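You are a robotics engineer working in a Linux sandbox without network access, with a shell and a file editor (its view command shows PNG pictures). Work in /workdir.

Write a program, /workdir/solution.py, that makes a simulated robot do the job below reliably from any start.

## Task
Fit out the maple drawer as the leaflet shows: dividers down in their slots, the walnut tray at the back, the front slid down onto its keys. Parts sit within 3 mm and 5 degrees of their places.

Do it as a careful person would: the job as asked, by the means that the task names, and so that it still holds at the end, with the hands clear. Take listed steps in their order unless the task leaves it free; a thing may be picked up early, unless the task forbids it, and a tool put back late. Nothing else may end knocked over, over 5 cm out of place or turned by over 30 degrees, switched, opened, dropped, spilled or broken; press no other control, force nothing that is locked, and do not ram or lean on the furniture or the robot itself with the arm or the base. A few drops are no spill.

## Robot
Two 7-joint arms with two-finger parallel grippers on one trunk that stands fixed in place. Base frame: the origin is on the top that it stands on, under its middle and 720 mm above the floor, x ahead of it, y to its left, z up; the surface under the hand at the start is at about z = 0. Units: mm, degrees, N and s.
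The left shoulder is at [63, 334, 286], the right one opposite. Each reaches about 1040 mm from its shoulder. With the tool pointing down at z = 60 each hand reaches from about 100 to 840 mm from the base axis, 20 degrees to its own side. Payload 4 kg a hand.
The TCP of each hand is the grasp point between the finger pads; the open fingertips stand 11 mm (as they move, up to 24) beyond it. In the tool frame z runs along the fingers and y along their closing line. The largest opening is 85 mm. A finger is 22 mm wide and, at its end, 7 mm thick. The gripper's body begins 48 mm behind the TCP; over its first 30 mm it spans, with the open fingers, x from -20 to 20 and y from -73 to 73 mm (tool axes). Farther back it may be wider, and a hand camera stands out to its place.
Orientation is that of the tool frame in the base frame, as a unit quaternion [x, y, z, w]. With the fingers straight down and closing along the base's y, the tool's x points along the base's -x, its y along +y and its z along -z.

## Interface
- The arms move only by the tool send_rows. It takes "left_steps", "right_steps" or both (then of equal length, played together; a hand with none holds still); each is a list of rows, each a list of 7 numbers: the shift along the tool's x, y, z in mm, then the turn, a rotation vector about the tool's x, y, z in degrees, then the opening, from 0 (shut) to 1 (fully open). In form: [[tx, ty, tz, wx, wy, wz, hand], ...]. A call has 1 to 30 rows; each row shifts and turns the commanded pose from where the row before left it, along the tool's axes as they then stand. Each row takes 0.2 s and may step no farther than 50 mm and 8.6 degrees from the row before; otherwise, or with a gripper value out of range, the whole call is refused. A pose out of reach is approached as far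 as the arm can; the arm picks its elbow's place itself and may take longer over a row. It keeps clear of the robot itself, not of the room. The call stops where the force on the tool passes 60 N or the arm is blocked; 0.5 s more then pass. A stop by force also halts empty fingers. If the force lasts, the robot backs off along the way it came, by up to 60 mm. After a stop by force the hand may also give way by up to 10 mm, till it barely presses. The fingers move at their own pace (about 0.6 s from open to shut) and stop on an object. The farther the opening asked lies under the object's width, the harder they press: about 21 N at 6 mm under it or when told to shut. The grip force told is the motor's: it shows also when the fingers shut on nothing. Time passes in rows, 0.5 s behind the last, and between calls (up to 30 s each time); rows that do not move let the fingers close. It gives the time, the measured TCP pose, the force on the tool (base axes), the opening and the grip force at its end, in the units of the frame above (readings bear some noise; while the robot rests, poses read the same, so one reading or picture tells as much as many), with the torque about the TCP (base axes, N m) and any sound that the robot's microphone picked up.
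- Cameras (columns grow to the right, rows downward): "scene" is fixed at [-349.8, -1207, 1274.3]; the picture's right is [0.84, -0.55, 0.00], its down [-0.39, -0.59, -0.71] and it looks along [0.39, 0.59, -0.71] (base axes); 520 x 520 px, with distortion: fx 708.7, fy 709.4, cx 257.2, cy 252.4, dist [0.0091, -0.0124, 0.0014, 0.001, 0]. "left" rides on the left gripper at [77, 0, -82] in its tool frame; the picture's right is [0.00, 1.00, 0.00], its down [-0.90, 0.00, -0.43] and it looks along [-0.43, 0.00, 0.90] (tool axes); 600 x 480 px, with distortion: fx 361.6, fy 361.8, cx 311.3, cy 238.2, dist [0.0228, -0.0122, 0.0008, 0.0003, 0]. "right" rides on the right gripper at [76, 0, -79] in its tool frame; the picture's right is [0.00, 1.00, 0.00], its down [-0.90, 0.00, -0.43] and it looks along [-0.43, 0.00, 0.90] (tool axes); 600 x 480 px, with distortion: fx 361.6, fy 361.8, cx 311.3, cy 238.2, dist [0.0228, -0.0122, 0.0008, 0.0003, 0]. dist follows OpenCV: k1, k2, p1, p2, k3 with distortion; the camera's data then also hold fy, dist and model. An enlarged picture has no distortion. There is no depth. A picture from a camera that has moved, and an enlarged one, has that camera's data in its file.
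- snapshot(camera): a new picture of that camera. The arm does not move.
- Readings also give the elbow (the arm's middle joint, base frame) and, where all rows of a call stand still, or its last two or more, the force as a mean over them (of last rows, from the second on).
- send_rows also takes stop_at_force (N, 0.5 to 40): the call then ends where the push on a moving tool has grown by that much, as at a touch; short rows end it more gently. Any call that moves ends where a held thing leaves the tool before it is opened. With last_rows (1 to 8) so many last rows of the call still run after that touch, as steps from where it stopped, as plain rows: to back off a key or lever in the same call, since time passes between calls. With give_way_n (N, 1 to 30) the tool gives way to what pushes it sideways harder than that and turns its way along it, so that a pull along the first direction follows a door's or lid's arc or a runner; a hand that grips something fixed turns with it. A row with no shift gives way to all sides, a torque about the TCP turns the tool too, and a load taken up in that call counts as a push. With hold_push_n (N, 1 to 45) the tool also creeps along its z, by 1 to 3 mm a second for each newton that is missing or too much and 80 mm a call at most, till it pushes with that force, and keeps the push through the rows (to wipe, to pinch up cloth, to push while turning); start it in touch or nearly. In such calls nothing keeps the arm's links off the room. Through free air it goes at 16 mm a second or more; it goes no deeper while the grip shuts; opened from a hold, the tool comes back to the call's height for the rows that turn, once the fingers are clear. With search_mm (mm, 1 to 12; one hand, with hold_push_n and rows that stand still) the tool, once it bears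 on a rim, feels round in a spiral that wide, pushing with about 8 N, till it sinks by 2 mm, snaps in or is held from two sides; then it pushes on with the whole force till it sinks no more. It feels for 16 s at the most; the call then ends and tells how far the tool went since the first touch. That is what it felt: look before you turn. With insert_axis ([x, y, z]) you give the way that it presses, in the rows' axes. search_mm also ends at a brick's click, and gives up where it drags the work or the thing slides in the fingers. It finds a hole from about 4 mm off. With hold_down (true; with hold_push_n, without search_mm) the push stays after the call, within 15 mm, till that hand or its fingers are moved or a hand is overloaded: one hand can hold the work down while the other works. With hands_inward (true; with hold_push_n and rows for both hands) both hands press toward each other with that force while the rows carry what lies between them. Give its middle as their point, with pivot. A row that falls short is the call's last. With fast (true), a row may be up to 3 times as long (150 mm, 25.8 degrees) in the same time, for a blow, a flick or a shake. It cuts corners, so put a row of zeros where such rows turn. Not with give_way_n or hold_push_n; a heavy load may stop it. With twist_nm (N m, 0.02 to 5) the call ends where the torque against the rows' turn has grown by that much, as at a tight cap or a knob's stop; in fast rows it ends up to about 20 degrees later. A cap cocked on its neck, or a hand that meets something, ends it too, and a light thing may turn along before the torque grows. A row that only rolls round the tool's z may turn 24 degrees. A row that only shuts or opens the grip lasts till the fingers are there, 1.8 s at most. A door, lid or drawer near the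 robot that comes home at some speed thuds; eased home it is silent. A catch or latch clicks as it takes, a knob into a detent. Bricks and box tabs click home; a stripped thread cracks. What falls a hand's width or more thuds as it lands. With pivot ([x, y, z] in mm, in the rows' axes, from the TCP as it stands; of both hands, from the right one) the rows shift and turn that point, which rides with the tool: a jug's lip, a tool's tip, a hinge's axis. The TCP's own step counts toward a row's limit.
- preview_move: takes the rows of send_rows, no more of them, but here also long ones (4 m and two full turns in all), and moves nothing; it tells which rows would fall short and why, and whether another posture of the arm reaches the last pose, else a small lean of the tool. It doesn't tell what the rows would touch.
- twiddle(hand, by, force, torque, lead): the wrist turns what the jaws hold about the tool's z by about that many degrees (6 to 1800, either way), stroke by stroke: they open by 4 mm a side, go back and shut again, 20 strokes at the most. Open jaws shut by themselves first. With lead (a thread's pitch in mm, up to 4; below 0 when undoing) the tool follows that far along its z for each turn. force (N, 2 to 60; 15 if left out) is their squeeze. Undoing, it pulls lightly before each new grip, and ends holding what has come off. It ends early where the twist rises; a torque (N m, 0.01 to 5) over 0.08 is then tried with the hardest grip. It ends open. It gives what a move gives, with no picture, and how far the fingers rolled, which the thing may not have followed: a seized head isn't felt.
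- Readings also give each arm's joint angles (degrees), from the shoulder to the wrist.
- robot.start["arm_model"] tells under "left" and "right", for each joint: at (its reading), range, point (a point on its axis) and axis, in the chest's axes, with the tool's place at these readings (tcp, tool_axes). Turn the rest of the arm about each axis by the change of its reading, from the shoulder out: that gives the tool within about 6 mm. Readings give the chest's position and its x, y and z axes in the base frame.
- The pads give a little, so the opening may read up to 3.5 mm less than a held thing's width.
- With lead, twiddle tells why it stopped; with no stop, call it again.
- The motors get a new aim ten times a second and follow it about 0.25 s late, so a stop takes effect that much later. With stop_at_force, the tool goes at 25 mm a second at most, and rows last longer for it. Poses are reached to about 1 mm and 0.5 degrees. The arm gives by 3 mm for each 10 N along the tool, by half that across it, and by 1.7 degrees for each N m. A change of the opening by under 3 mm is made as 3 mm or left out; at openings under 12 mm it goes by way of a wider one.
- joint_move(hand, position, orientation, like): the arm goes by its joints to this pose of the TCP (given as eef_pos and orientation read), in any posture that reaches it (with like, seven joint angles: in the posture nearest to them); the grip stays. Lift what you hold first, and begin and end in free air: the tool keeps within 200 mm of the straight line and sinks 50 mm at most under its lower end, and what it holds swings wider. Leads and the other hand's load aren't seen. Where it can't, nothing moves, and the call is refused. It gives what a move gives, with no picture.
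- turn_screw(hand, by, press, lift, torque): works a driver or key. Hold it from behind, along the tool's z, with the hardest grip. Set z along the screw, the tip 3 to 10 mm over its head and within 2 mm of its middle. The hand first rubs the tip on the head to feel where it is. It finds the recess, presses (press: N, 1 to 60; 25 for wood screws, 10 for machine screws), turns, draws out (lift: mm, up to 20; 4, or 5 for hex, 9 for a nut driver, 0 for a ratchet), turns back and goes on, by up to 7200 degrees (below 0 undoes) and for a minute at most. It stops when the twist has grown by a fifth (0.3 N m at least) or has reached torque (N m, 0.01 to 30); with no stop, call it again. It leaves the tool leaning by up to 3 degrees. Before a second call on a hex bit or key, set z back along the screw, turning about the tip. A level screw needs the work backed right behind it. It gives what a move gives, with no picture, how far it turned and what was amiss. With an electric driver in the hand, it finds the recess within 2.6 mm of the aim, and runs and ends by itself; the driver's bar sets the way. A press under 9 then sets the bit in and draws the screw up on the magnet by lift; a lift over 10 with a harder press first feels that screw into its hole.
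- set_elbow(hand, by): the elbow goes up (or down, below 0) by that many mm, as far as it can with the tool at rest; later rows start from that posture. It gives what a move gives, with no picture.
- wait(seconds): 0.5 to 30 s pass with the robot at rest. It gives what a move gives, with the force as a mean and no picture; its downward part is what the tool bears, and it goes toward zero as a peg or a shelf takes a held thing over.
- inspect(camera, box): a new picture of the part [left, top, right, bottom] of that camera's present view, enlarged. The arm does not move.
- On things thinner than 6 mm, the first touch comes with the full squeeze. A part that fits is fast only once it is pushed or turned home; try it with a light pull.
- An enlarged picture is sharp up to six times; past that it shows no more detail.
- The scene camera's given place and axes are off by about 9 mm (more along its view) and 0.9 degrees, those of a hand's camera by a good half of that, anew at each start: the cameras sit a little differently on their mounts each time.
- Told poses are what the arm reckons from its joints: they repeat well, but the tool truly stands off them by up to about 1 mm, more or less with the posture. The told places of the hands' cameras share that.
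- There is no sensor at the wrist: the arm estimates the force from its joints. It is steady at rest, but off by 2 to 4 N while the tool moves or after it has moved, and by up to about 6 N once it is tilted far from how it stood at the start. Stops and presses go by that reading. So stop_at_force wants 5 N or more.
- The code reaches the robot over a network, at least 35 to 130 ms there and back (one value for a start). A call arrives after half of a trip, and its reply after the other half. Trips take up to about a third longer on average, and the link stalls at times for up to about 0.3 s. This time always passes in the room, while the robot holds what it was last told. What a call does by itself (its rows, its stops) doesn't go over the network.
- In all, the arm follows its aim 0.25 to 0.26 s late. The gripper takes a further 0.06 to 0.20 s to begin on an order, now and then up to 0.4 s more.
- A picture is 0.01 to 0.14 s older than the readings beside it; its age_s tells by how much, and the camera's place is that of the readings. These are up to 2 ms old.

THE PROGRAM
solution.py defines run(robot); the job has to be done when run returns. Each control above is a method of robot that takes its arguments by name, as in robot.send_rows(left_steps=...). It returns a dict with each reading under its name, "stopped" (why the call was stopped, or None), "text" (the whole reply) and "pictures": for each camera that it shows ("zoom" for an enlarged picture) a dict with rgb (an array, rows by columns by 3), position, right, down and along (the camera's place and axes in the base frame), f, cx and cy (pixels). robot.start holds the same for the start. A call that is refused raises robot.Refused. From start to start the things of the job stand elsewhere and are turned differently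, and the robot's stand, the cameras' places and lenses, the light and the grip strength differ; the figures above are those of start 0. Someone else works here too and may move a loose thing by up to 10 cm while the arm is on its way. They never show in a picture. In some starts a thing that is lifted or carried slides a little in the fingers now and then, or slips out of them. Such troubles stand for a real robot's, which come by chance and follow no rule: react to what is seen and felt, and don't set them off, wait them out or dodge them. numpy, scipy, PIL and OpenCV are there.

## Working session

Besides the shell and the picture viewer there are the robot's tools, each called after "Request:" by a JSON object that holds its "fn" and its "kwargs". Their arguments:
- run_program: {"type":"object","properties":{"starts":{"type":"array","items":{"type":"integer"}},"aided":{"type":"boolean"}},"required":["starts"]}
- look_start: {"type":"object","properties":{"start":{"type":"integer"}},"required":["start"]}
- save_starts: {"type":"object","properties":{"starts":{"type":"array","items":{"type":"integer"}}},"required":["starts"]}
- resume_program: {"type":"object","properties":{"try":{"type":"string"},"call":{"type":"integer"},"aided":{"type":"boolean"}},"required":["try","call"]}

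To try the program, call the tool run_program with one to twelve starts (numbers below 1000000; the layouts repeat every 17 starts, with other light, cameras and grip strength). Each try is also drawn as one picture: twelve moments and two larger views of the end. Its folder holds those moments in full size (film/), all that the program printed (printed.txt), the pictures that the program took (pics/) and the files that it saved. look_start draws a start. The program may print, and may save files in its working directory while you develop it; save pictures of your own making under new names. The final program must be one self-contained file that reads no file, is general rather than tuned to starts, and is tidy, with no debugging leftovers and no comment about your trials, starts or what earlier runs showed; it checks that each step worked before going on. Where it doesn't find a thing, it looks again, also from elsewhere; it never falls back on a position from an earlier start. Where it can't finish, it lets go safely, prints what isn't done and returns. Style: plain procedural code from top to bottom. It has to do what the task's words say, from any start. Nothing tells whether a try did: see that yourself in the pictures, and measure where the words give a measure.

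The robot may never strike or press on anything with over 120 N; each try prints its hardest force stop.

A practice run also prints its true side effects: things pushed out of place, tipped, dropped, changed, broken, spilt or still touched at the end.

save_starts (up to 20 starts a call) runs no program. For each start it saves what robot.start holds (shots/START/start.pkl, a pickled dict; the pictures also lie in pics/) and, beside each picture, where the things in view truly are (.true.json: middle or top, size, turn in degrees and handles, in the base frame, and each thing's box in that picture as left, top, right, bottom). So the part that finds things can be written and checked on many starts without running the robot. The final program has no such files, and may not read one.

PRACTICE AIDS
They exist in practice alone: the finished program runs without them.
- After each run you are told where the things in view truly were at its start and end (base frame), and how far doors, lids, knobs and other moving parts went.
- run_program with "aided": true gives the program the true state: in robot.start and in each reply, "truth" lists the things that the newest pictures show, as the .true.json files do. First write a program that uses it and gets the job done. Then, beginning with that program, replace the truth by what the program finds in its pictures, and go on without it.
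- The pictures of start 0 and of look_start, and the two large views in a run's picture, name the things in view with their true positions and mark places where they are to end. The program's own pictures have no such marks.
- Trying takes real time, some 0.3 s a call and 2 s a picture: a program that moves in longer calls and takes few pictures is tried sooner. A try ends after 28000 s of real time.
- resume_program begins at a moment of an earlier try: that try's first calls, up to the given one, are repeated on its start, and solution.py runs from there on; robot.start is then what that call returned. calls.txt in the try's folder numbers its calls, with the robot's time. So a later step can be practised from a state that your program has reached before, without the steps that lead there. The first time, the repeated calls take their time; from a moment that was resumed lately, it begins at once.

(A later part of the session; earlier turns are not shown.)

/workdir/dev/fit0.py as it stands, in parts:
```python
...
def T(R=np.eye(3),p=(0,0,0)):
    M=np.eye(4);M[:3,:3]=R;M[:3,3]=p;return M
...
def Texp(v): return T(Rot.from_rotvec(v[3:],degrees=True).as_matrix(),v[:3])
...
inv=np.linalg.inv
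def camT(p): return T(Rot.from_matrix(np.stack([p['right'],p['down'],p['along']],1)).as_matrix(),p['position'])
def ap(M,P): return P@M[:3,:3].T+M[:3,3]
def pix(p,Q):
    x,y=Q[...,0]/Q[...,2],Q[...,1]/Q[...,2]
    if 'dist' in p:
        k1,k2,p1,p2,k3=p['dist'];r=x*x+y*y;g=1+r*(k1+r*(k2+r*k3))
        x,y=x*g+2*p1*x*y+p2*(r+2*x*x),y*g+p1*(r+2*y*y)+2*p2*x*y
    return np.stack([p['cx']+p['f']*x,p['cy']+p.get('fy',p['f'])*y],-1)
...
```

View /workdir/start0/pics/000_scene.png

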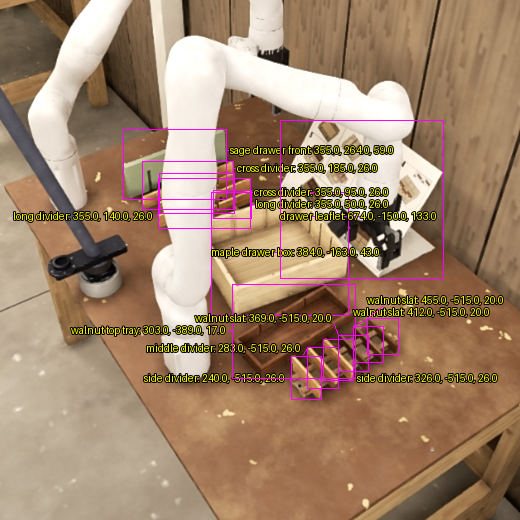

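```bash
cd /workdir; cat > /tmp/v.py <<'E'
import pickle,cv2,sys,numpy as np
d=sys.argv[1]; names=sys.argv[3:]
S=pickle.load(open(d+'/shots.pkl','rb'))
print([s['name'] for s in S])
ims=[]
for n in names:
    s=[s for s in S if s['name']==n][0]
    r=s['pic']['rgb']
    if r.ndim<3: r=cv2.imdecode(r,1)
    ims.append(cv2.resize(r[:,:,::-1],(600,480)))
while len(ims)%3: ims.append(ims[0]*0)
cv2.imwrite(sys.argv[2],np.vstack([np.hstack(ims[i:i+3]) for i in range(0,len(ims),3)]))
E
python3 /tmp/v.py runs/009_start4 /tmp/o.png grip85_z0 grip30_z0 grip16_z0 grip10_z0 grip6_z0 grip6; python3 /tmp/v.py runs/009_start13 /tmp/o2.png S0 S1 S2 S3 rackL rackR; cat shots/4/pics/*scene.true.json | head -60
```

```text
['S0', 'S3', 'S1', 'L0', 'L1', 'L2', 'rackL', 'S2', 'R0', 'R1', 'R2', 'rackR', 'grip85', 'grip85_z0', 'grip30', 'grip30_z0', 'grip16', 'grip16_z0', 'grip10', 'grip10_z0', 'grip6', 'grip6_z0']
['S0', 'S3', 'S1', 'L0', 'L1', 'L2', 'rackL', 'S2', 'R0', 'R1', 'R2', 'rackR']
{"time_s": 0.0, "things": [{"name": "maple drawer box", "centre": [384.0, -44.0, 43.0], "size": [300.0, 256.0, 85.0], "yaw": 2.0, "tilt": 0, "foot_top_z": [0.0, 85.0], "box": [211, 180, 319, 306]}, {"name": "long divider", "centre": [355.0, 150.0, 26.0], "size": [233.0, 6.0, 40.0], "yaw": 0.0, "tilt": 0, "foot_top_z": [6.0, 46.0], "box": [181, 208, 193, 301]}, {"name": "long divider", "centre": [355.0, 240.0, 26.0], "size": [233.0, 6.0, 40.0], "yaw": 0.0, "tilt": 0, "foot_top_z": [6.0, 46.0], "box": [145, 206, 158, 300]}, {"name": "cross divider", "centre": [355.0, 195.0, 26.0], "size": [283.0, 6.0, 40.0], "yaw": 0.0, "tilt": 0, "foot_top_z": [6.0, 46.0], "box": [162, 197, 176, 310]}, {"name": "cross divider", "centre": [355.0, 285.0, 26.0], "size": [283.0, 6.0, 40.0], "yaw": 0.0, "tilt": 0, "foot_top_z":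 [6.0, 46.0], "box": [125, 207, 141, 310]}, {"name": "side divider", "centre": [240.0, -415.0, 26.0], "size": [98.0, 6.0, 40.0], "yaw": -90.0, "tilt": 0, "foot_top_z": [6.0, 46.0], "box": [395, 306, 439, 311]}, {"name": "side divider", "centre": [326.0, -415.0, 26.0], "size": [98.0, 6.0, 40.0], "yaw": -90.0, "tilt": 0, "foot_top_z": [6.0, 46.0], "box": [394, 271, 437, 277]}, {"name": "middle divider", "centre": [283.0, -415.0, 26.0], "size": [98.0, 6.0, 40.0], "yaw": -90.0, "tilt": 0, "foot_top_z": [6.0, 46.0], "box": [395, 288, 437, 294]}, {"name": "walnut top tray", "centre": [329.0, -248.0, 17.0], "size": [273.0, 104.0, 33.0], "yaw": 0.0, "tilt": 0, "foot_top_z": [0.0, 33.0], "box": [323, 216, 368, 327]}, {"name": "walnut slat", "centre": [369.0, -415.0, 20.0], "size": [95.0, 6.0, 28.0], "yaw": -90.0, "tilt": 0, "foot_top_z": [6.0, 34.0], "box": [392, 254, 434, 260]}, {"name": "walnut slat", "centre": [412.0, -415.0, 20.0], "size": [95.0, 6.0, 28.0], "yaw": -90.0, "tilt": 0, "foot_top_z": [6.0, 34.0], "box": [392, 238, 433, 243]}, {"name": "walnut slat", "centre": [455.0, -415.0, 20.0], "size": [95.0, 6.0, 28.0], "yaw": -90.0, "tilt": 0, "foot_top_z": [6.0, 34.0], "box": [392, 221, 432, 228]}, {"name": "sage drawer front", "centre": [362.0, 460.0, 53.0], "size": [310.0, 40.0, 105.0], "yaw": 11.0, "tilt": 0, "foot_top_z": [0.0, 105.0], "box": [39, 178, 73, 311]}, {"name": "drawer leaflet", "centre": [665.0, -7.0, 133.0], "size": [420.0, 193.0, 265.0], "yaw": -88.0, "tilt": 0, "foot_top_z": [0.0, 265.0], "box": [157, 68, 351, 180]}]}
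```

View /tmp/o.png

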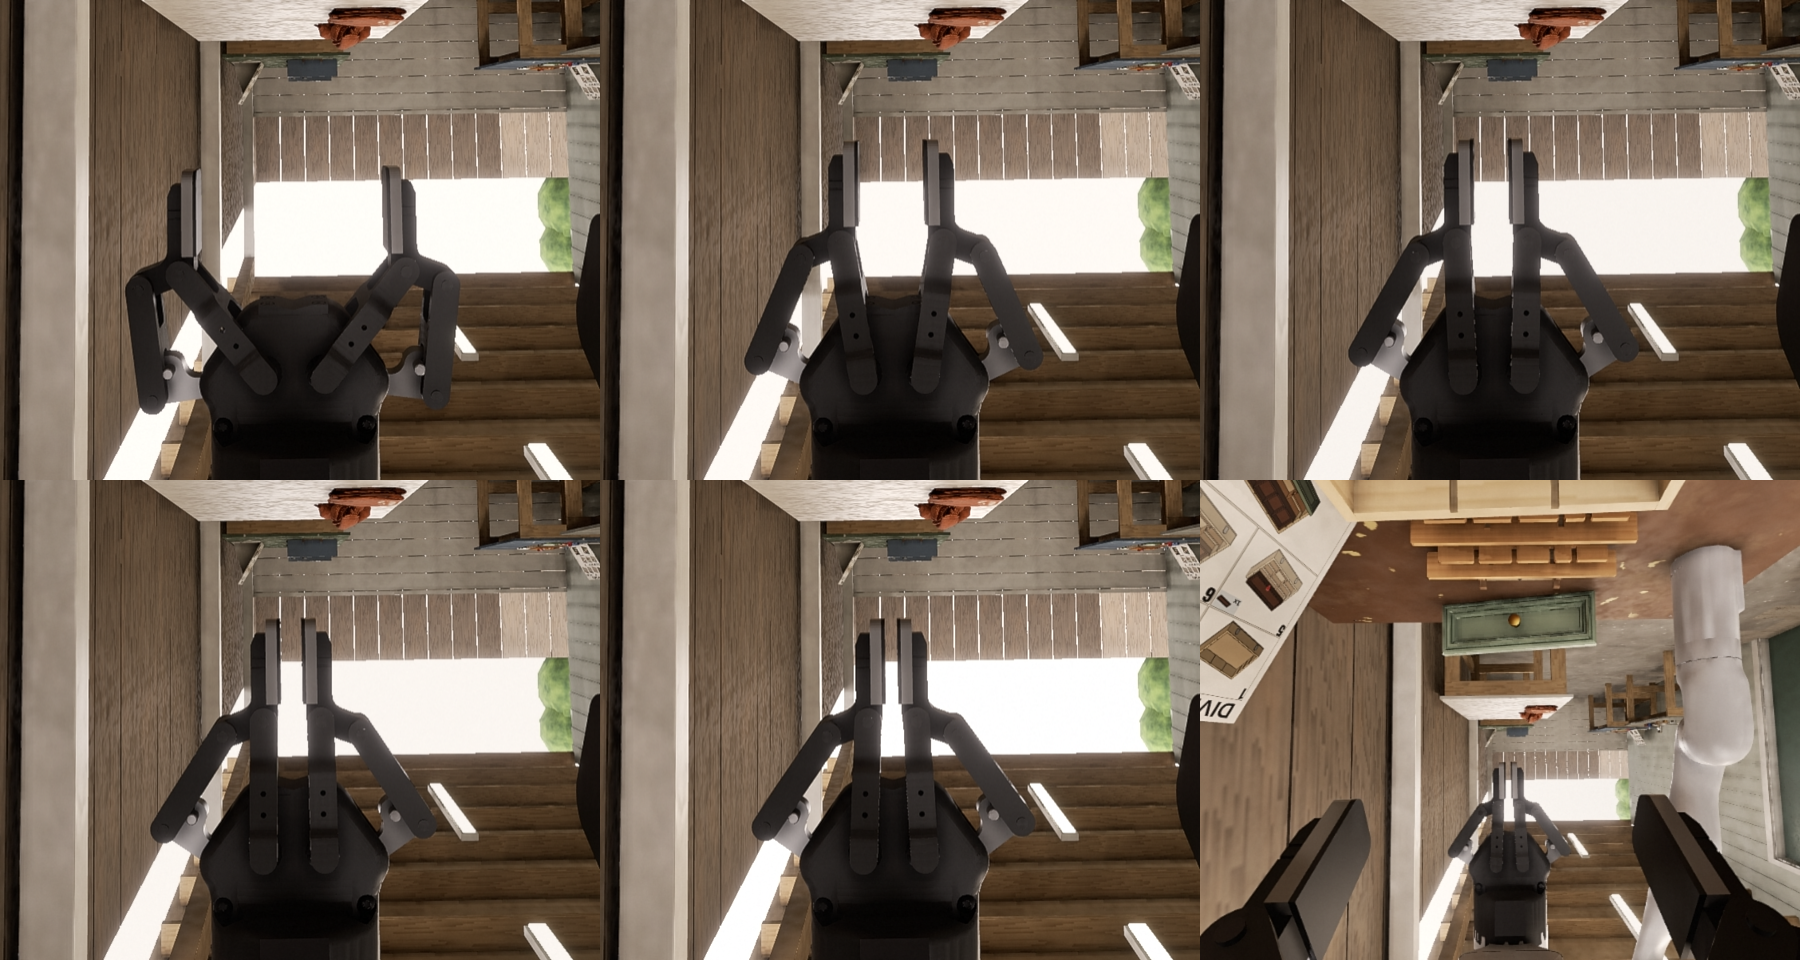

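View /tmp/o2.png

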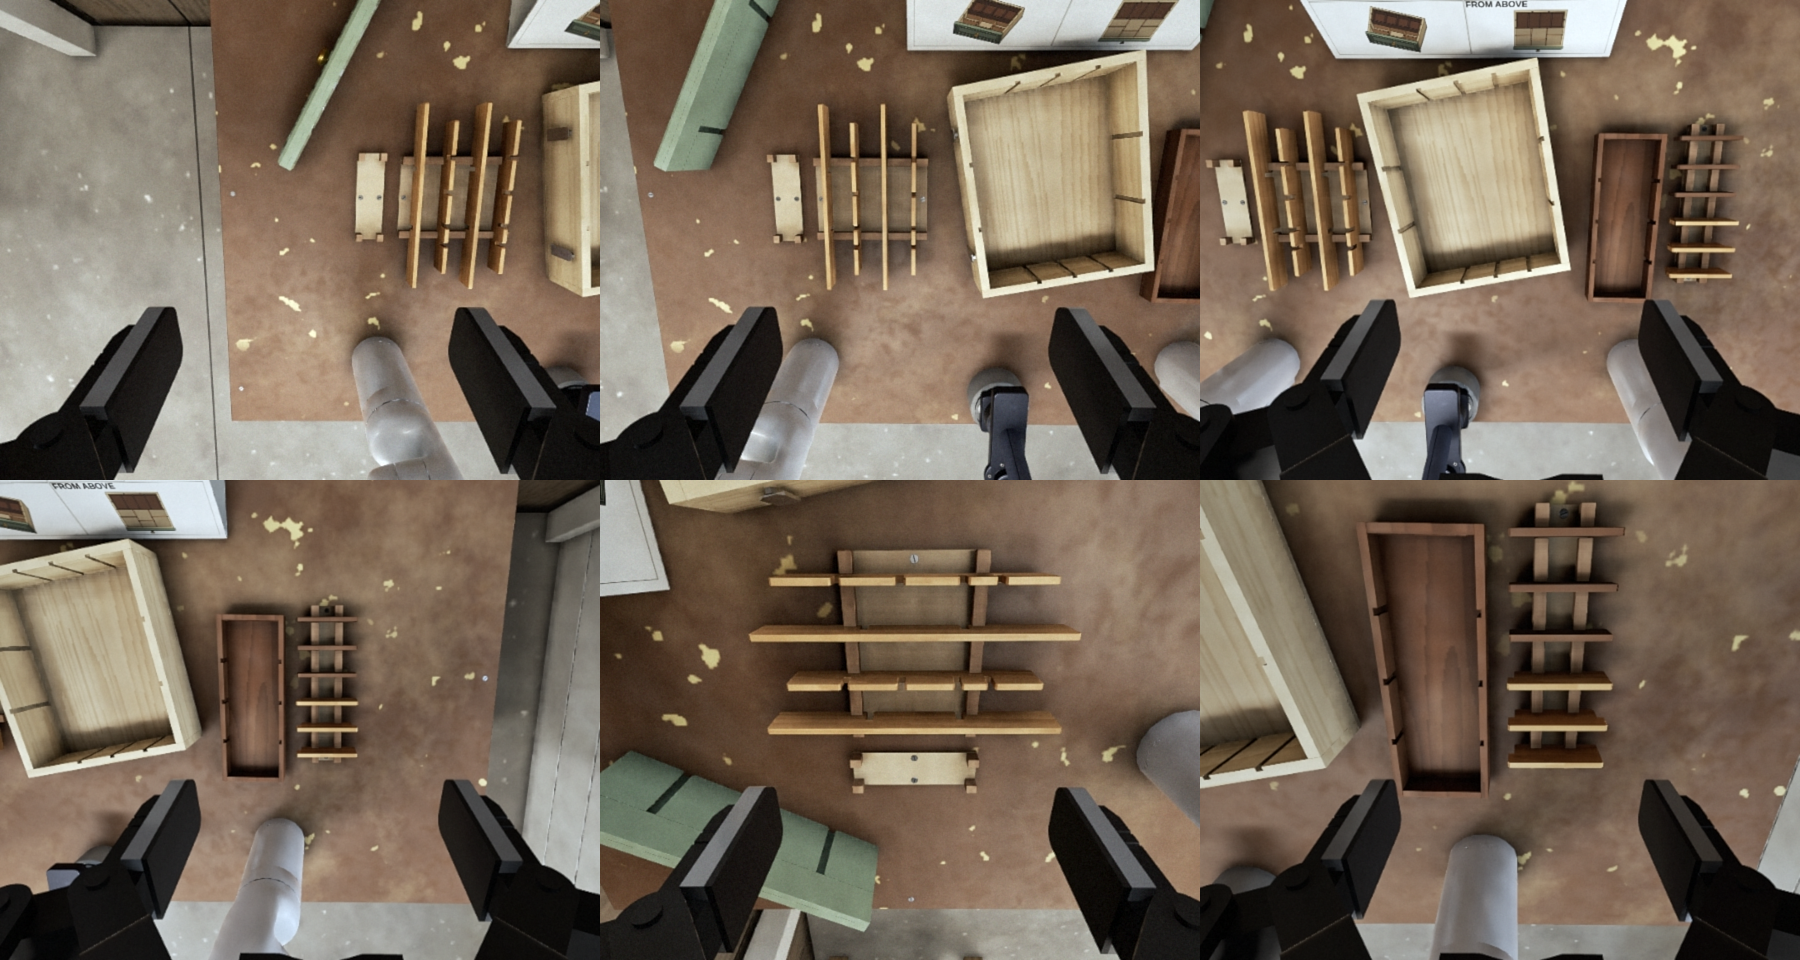

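```bash
cd /workdir; cat > /tmp/g.py <<'E'
import sys; sys.path.insert(0,'dev')
from fit0 import *
S=pickle.load(open('runs/009_start4/shots.pkl','rb'))
D={s['name']:s for s in S}
X=Texp(np.array([2.71,-1.36,0.19,0.18,0.63,0.74]))
outs=[]
for o in (85,30,16,6):
    s=D[f'grip{o}_z0']; p=dict(s['pic']); p['rgb']=cv2.imdecode(p['rgb'],1)
    L=[k for k in (D[f'grip{o}_z0'],D[f'grip{o}']) if 'left' in k][0]['left']
    Tl=T(Rot.from_quat(L['left_orientation']).as_matrix(),L['left_eef_pos'])
    M=inv(camT(p)@X)@Tl
    print(o,L['left_opening'],inv(M)[:3,3])
    yy,zz=np.meshgrid(np.arange(-80,80,.25),np.arange(-90,40,.25))
    xf=np.sign(inv(M)[0,3])*8
    uv=pix(p,ap(M,np.stack([xf+0*yy,yy,zz],-1))).astype(np.float32)
    im=cv2.remap(p['rgb'][:,:,::-1].copy(),uv[...,0],uv[...,1],cv2.INTER_CUBIC)
    im=(255*(im/255.)**.6).astype(np.uint8)
    for y in range(-80,80,10): cv2.line(im,((y+80)*4,0),((y+80)*4,520),(0,0,255) if y==0 else (0,200,0),1)
    for z in range(-90,40,10): cv2.line(im,(0,(z+90)*4),(640,(z+90)*4),(0,0,255) if z==0 else (0,200,0),1)
    outs.append(im)
cv2.imwrite('/tmp/o.png',np.vstack([np.hstack(outs[:2]),np.hstack(outs[2:])]))
E
python3 /tmp/g.py
```

```text
85 85.2 [390.899   2.162  39.866]
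30 29.6 [390.9     2.162  39.766]
16 15.6 [390.9     2.162  39.766]
6 5.6 [391.      2.162  39.767]
```

View /tmp/o.png

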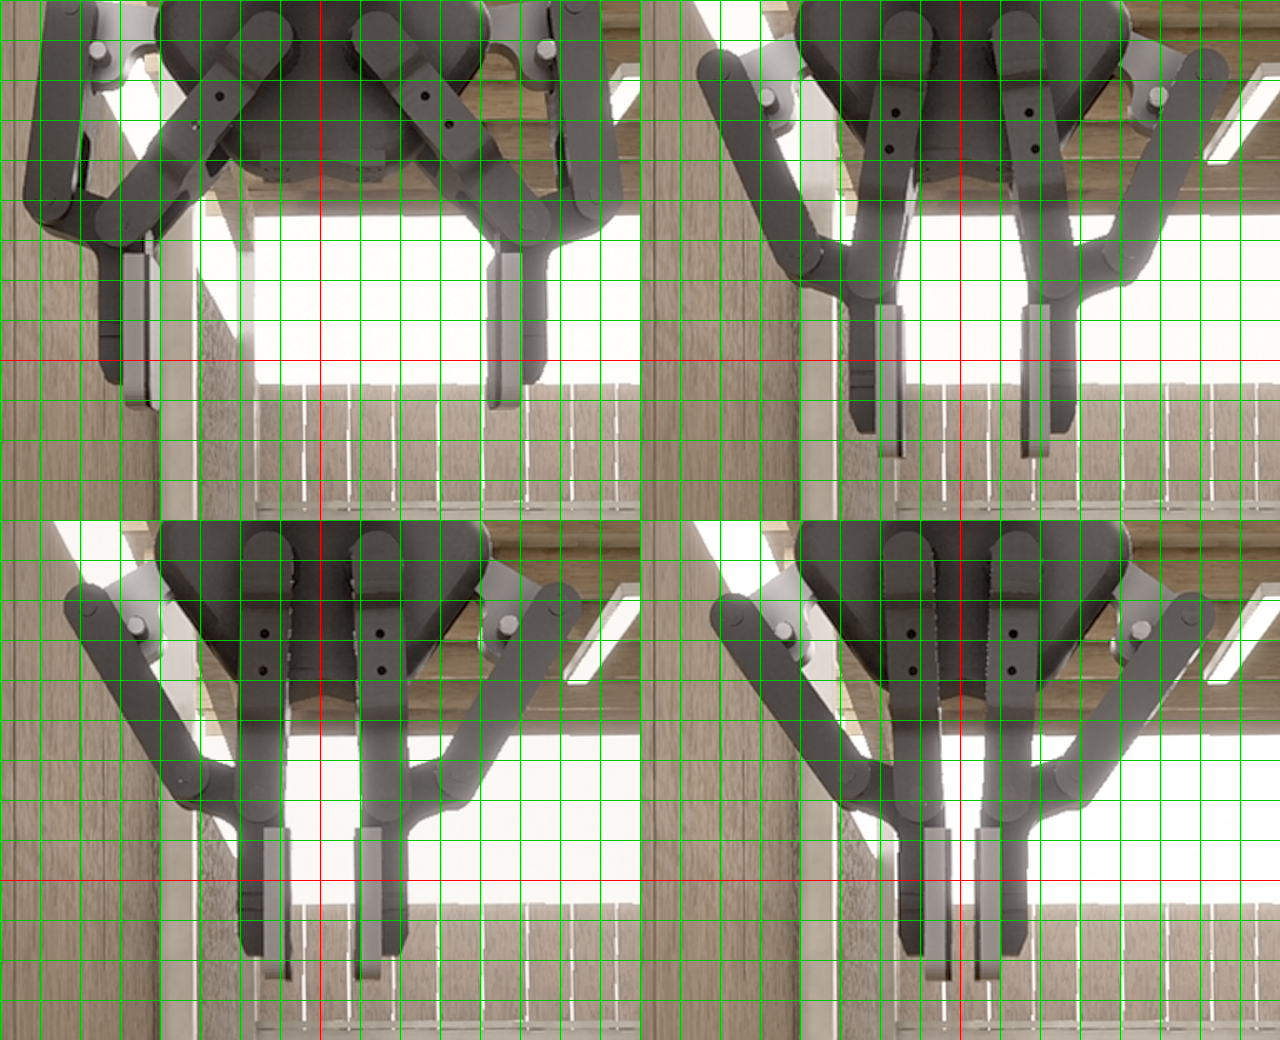

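```bash
cd /workdir
cat /tmp/b.py | head -50; python3 - <<'E'
import pickle,json,glob,numpy as np
s=pickle.load(open('shots/4/start.pkl','rb'))
print(json.dumps(s['arm_model']['left'],default=lambda a:a.tolist()))
print([k for k in s])
def poly(t):
    c=np.array(t['centre'][:2]);a=np.radians(t['yaw']);R=np.array([[np.cos(a),-np.sin(a)],[np.sin(a),np.cos(a)]])
    sx,sy=t['size'][0]/2,t['size'][1]/2
    P=np.array([[-sx,-sy],[sx,-sy],[sx,sy],[-sx,sy],[-sx,-sy]])
    P=np.vstack([np.linspace(P[i],P[i+1],150) for i in range(4)])
    return P@R.T+c
def gap(a,b): return np.linalg.norm(poly(a)[:,None]-poly(b)[None],axis=2).min().round()
for k in range(17):
    T={}
    for f in glob.glob(f'shots/{k}/pics/*.true.json'):
        for t in json.load(open(f))['things']: T[(t['name'],tuple(t['centre']))]=t
    g=lambda n:sorted([t for t in T.values() if n in t['name']],key=lambda t:t['centre'][1])
    b=g('box')[0];tr=g('tray');L=g('long');lf=g('leaflet');fr=g('front');sl=g('slat')+g('side')
    P=poly(b);l=L[0]['centre']
    cl=[(l[1]-P[abs(P[:,0]-l[0]-d)<14,1].max()).round() if (abs(P[:,0]-l[0]-d)<14).any() else 999 for d in(-60,0,60)]
    print(k,'box',b['centre'][:2],b['yaw'],'long',l[:2],'clear',*cl,'| box-tray',gap(b,tr[0]) if tr else None,'tray',tr[0]['centre'][:2] if tr else 0,tr[0]['yaw'] if tr else 0,'tray-rack',min(gap(tr[0],x) for x in sl) if tr and sl else None,'box-leaf',gap(b,lf[0]) if lf else None,'front',(fr[0]['centre'],fr[0]['yaw']) if fr else None)
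E
```

```text
import sys;sys.path.insert(0,'/workdir/dev')
from fit0 import *
S=[s for s in pickle.load(open('runs/005_start4/shots.pkl','rb')) if s['name'][0] in 'LR']
Ms=pickle.load(open('/tmp/Ms.pkl','rb'))
def handeye(idx,Ms):
    f=lambda v:np.concatenate([Tlog(inv(T(np.eye(3),(0,0,85)))@inv(Tz(*v[6:9]))@camT(S[i]['pic'])@Texp(v[:6])@Ms[i]@T(np.eye(3),(0,0,85)))*[1,1,1,4,4,4] for i in idx])
    r=least_squares(f,np.r_[np.zeros(6),384,-41,2]);return r
X={}
for h,idx in(('left',[1,2,3,7,9,10,11]),('right',[13,14,15,16,17,21,22,23,24,25])):
    r=handeye(idx,Ms);print(r.x);X[h]=(Texp(r.x[:6]),Tz(*r.x[6:]))
Ms=[inv(camT(s['pic'])@X[s['hand']][0])@X[s['hand']][1] for s in S]
q0=dict(BOX);q0.update(s0=-46.7,s1=12,s2=65,F=9)
P,D,N,C=samples(box_segs(q0))
keys=[k for k in BOX if k not in('X','H','d')]
for it in range(4):
    P,D,N,_=samples(box_segs(q0),C)
    obs=[measure(s['pic'],M,P,D,2,BLOCKS) for s,M in zip(S,Ms)]
    def f(v):
        q=dict(q0);q.update(zip(keys,v[:len(keys)]));P=samples(box_segs(q),C)[0]
        return np.concatenate([((pix(s['pic'],ap(M@Texp(u),P[ok]))-q[ok])*n[ok]).sum(1) for s,M,u,(q,n,ok) in zip(S,Ms,v[len(keys):].reshape(-1,6),obs)])
    r=least_squares(f,np.r_[[q0[k] for k in keys],np.zeros(6*len(S))],loss='cauchy',f_scale=.3,max_nfev=8)
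    q0.update(zip(keys,r.x[:len(keys)]));Ms=[M@Texp(u) for M,u in zip(Ms,r.x[len(keys):].reshape(-1,6))]
    print({k:round(float(v),2) for k,v in q0.items()},np.median(abs(r.fun)))
pickle.dump(Ms,open('/tmp/Ms2.pkl','wb'))
for h,idx in(('left',range(13)),('right',range(13,26))):
    r=handeye(idx,Ms);print(r.x);print(r.fun.reshape(-1,6)/[1,1,1,4,4,4])
draw(S[1]['pic'],Ms[1],P[obs[1][2]],'/tmp/d.png',obs[1][0][obs[1][2]])
{"at": [-2.29, 15.99, -36.05, 81.46, 9.36, 85.52, 146.59], "range": [[-175.0, 175.0], [-126.0, 126.0], [-175.0, 175.0], [2.0, 145.0], [-175.0, 175.0], [-117.0, 117.0], [-175.0, 175.0]], "point": [[60.0, 330.0, -128.3], [59.8, 335.4, 0.0], [117.5, 344.1, 202.3], [172.0, 341.1, 405.5], [342.0, 221.3, 390.4], [430.1, 163.0, 382.2], [430.1, 162.9, 214.7]], "axis": [[0.0, 0.0, -1.0], [-0.04, 0.9992, 0.0], [0.2753, 0.011, 0.9613], [0.5329, 0.8305, -0.1621], [0.8322, -0.5491, -0.0775], [0.5507, 0.8347, 0.0001], [0.0005, -0.0002, -1.0]], "slides": [false, false, false, false, false, false, false], "tcp": [430.1, 162.8, 72.7], "tool_axes": [[-1.0, 0.0001, -0.0005], [0.0001, 1.0, -0.0002], [0.0005, -0.0002, -1.0]]}
['stopped', 'text', 't', 'left_eef_pos', 'left_orientation', 'left_ft_force', 'left_ft_torque', 'left_opening', 'left_grip_force', 'left_joint angles', 'left_elbow', 'right_eef_pos', 'right_orientation', 'right_ft_force', 'right_ft_torque', 'right_opening', 'right_grip_force', 'right_joint angles', 'right_elbow', 'chest position', 'chest axes', 'pictures', 'arm_model']
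0 box [384.0, -163.0] 172.0 long [355.0, 50.0] clear 69.0 78.0 86.0 | box-tray 28.0 tray [303.0, -389.0] 4.0 tray-rack 20.0 box-leaf 27.0 front ([355.0, 264.0, 59.0], -180.0)
1 box [375.0, -153.0] -87.0 long [305.0, 50.0] clear 59.0 56.0 53.0 | box-tray 28.0 tray [328.0, -388.0] 1.0 tray-rack 24.0 box-leaf 17.0 front ([305.0, 263.0, 59.0], 180.0)
2 box [348.0, -35.0] -95.0 long [355.0, 150.0] clear 29.0 34.0 39.0 | box-tray 32.0 tray [320.0, -279.0] 0.0 tray-rack 35.0 box-leaf 53.0 front ([421.0, 451.0, 53.0], 1.0)
3 box [396.0, -41.0] -94.0 long [355.0, 150.0] clear 33.0 37.0 41.0 | box-tray 44.0 tray [374.0, -291.0] -2.0 tray-rack 22.0 box-leaf 20.0 front ([389.0, 447.0, 53.0], -165.0)
4 box [384.0, -44.0] 2.0 long [355.0, 150.0] clear 69.0 66.0 64.0 | box-tray 19.0 tray [329.0, -248.0] 0.0 tray-rack 66.0 box-leaf 36.0 front ([362.0, 460.0, 53.0], 11.0)
5 box [270.0, -52.0] 180.0 long [355.0, 150.0] clear 74.0 74.0 74.0 | box-tray 48.0 tray [353.0, -285.0] -2.0 tray-rack 27.0 box-leaf 114.0 front ([355.0, 363.0, 59.0], 180.0)
6 box [375.0, -82.0] -175.0 long [355.0, 100.0] clear 59.0 54.0 49.0 | box-tray 50.0 tray [331.0, -324.0] 8.0 tray-rack 26.0 box-leaf 32.0 front ([349.0, 375.0, 53.0], 6.0)
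7 box [371.0, -31.0] -165.0 long [355.0, 150.0] clear 65.0 49.0 33.0 | box-tray 41.0 tray [276.0, -288.0] -4.0 tray-rack 18.0 box-leaf 28.0 front ([355.0, 364.0, 59.0], -180.0)
8 box [366.0, -30.0] -86.0 long [355.0, 150.0] clear 34.0 29.0 25.0 | box-tray 39.0 tray [409.0, -285.0] -3.0 tray-rack 28.0 box-leaf 67.0 front ([355.0, 363.0, 59.0], 180.0)
9 box [328.0, 47.0] 0.0 long [355.0, 200.0] clear 25.0 25.0 25.0 | box-tray 44.0 tray [300.0, -193.0] -7.0 tray-rack 58.0 box-leaf 82.0 front ([355.0, 413.0, 59.0], 180.0)
10 box [359.0, -57.0] -88.0 long [355.0, 150.0] clear 59.0 57.0 54.0 | box-tray 32.0 tray [355.0, -291.0] 2.0 tray-rack 19.0 box-leaf 38.0 front ([482.0, 484.0, 53.0], 161.0)
11 box [323.0, -108.0] -177.0 long [355.0, 50.0] clear 31.0 27.0 24.0 | box-tray 30.0 tray [274.0, -332.0] -4.0 tray-rack 74.0 box-leaf 53.0 front ([285.0, 337.0, 53.0], 176.0)
12 box [376.0, 12.0] -91.0 long [355.0, 200.0] clear 36.0 37.0 38.0 | box-tray 23.0 tray [355.0, -217.0] -3.0 tray-rack 43.0 box-leaf 40.0 front ([387.0, 472.0, 53.0], 153.0)
13 box [386.0, -47.0] -170.0 long [355.0, 150.0] clear 81.0 70.0 60.0 | box-tray 42.0 tray [325.0, -294.0] -1.0 tray-rack 19.0 box-leaf 22.0 front ([548.0, 423.0, 53.0], 152.0)
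14 box [230.0, 36.0] -171.0 long [355.0, 250.0] clear 72.0 64.0 999 | box-tray 37.0 tray [355.0, -185.0] 0.0 tray-rack 29.0 box-leaf 131.0 front ([383.0, 552.0, 56.0], -122.0)
15 box [408.0, -10.0] -93.0 long [355.0, 200.0] clear 54.0 56.0 59.0 | box-tray 14.0 tray [379.0, -236.0] 2.0 tray-rack 23.0 box-leaf 37.0 front ([422.0, 505.0, 53.0], 161.0)
16 box [365.0, -31.0] -95.0 long [355.0, 150.0] clear 23.0 28.0 34.0 | box-tray 56.0 tray [316.0, -288.0] -4.0 tray-rack 18.0 box-leaf 36.0 front ([355.0, 364.0, 59.0], -180.0)
```

```bash
cd /workdir; ls runs/009_start4 runs/009_start4/pics | head -30; head -5 runs/009_start4/calls.txt; cat > /tmp/m.py <<'E'
import sys,glob; sys.path.insert(0,'dev')
from fit0 import *
for d in sorted(glob.glob('runs/009*')):
    S=pickle.load(open(d+'/shots.pkl','rb'))
    for h in('left','right'):
        A=[(T(Rot.from_quat(s['read'][h+'_orientation']).as_matrix(),s['read'][h+'_eef_pos']),camT(s['pic'])) for s in S if s['hand']==h and 'grip' not in s['name']]
        a=np.radians(25.5);Y=T(np.array([[0,1,0],[-np.cos(a),0,-np.sin(a)],[-np.sin(a),0,np.cos(a)]]).T,[76.8,0,-81])
        E=np.array([np.r_[R[:3,3]-(C@inv(Y))[:3,3],Rot.from_matrix(R[:3,:3]@(C@inv(Y))[:3,:3].T).as_rotvec(degrees=True)] for R,C in A])
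        print(d[-7:],h[0],E.mean(0).round(2),E.std(0).round(2))
E
python3 /tmp/m.py
```

```text
runs/009_start4:
calls.txt
film
film.png
log.txt
pics
printed.txt
shots.pkl
solution.py

runs/009_start4/pics:
000_left.json
000_left.png
000_right.json
000_right.png
000_scene.json
000_scene.png
006_left.json
006_left.png
010_right.json
010_right.png
014_left.json
014_left.png
015_scene.json
015_scene.png
018_left.json
018_left.png
022_left.json
022_left.png
026_left.json
1 1.0 s send_rows
2 2.0 s send_rows
3 7.3 s send_rows
4 8.4 s wait
5 8.4 s snapshot
start13 l [-0.54  0.75 -0.58 -0.1   0.12  0.03] [0.08 0.14 0.13 0.02 0.04 0.04]
start13 r [ 0.3  -0.3   0.47 -0.06  0.1   0.03] [0.08 0.16 0.17 0.05 0.03 0.04]
start14 l [ 0.71  0.34 -0.53  0.03  0.04 -0.03] [0.19 0.08 0.12 0.05 0.03 0.05]
start14 r [-0.24 -0.52  0.31 -0.    0.05 -0.06] [0.1  0.13 0.09 0.04 0.05 0.05]
start15 l [ 1.18  0.12 -0.53  0.02 -0.01 -0.01] [0.13 0.18 0.09 0.04 0.05 0.03]
start15 r [-0.43 -0.48  0.4   0.02 -0.06 -0.03] [0.13 0.16 0.15 0.03 0.03 0.07]
start16 l [ 0.79 -0.79 -0.64 -0.02  0.    0.02] [0.14 0.17 0.14 0.05 0.03 0.04]
start16 r [-0.59 -0.08  0.46 -0.06  0.01 -0.  ] [0.12 0.15 0.19 0.04 0.05 0.04]
start17 l [-1.26  0.11 -0.7   0.04  0.03  0.03] [0.14 0.07 0.06 0.03 0.06 0.03]
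start17 r [ 0.49  0.57  0.65  0.08  0.03 -0.02] [0.17 0.09 0.22 0.06 0.07 0.02]
start18 l [-0.66 -0.78 -0.55 -0.    0.07  0.01] [0.12 0.23 0.15 0.05 0.04 0.06]
start18 r [-0.15  0.75  0.5  -0.02  0.09 -0.02] [0.1  0.16 0.21 0.05 0.03 0.04]
start26 l [ 0.04  0.86 -0.68  0.03  0.03 -0.06] [0.14 0.05 0.08 0.04 0.03 0.06]
start26 r [ 0.29 -0.24  0.38  0.01  0.02 -0.05] [0.09 0.06 0.12 0.03 0.05 0.03]
_start4 l [-0.7  -0.71 -0.62  0.02 -0.03  0.1 ] [0.17 0.16 0.12 0.05 0.04 0.03]
_start4 r [ 0.15  0.62  0.51  0.04 -0.05  0.09] [0.11 0.17 0.14 0.03 0.07 0.04]
```

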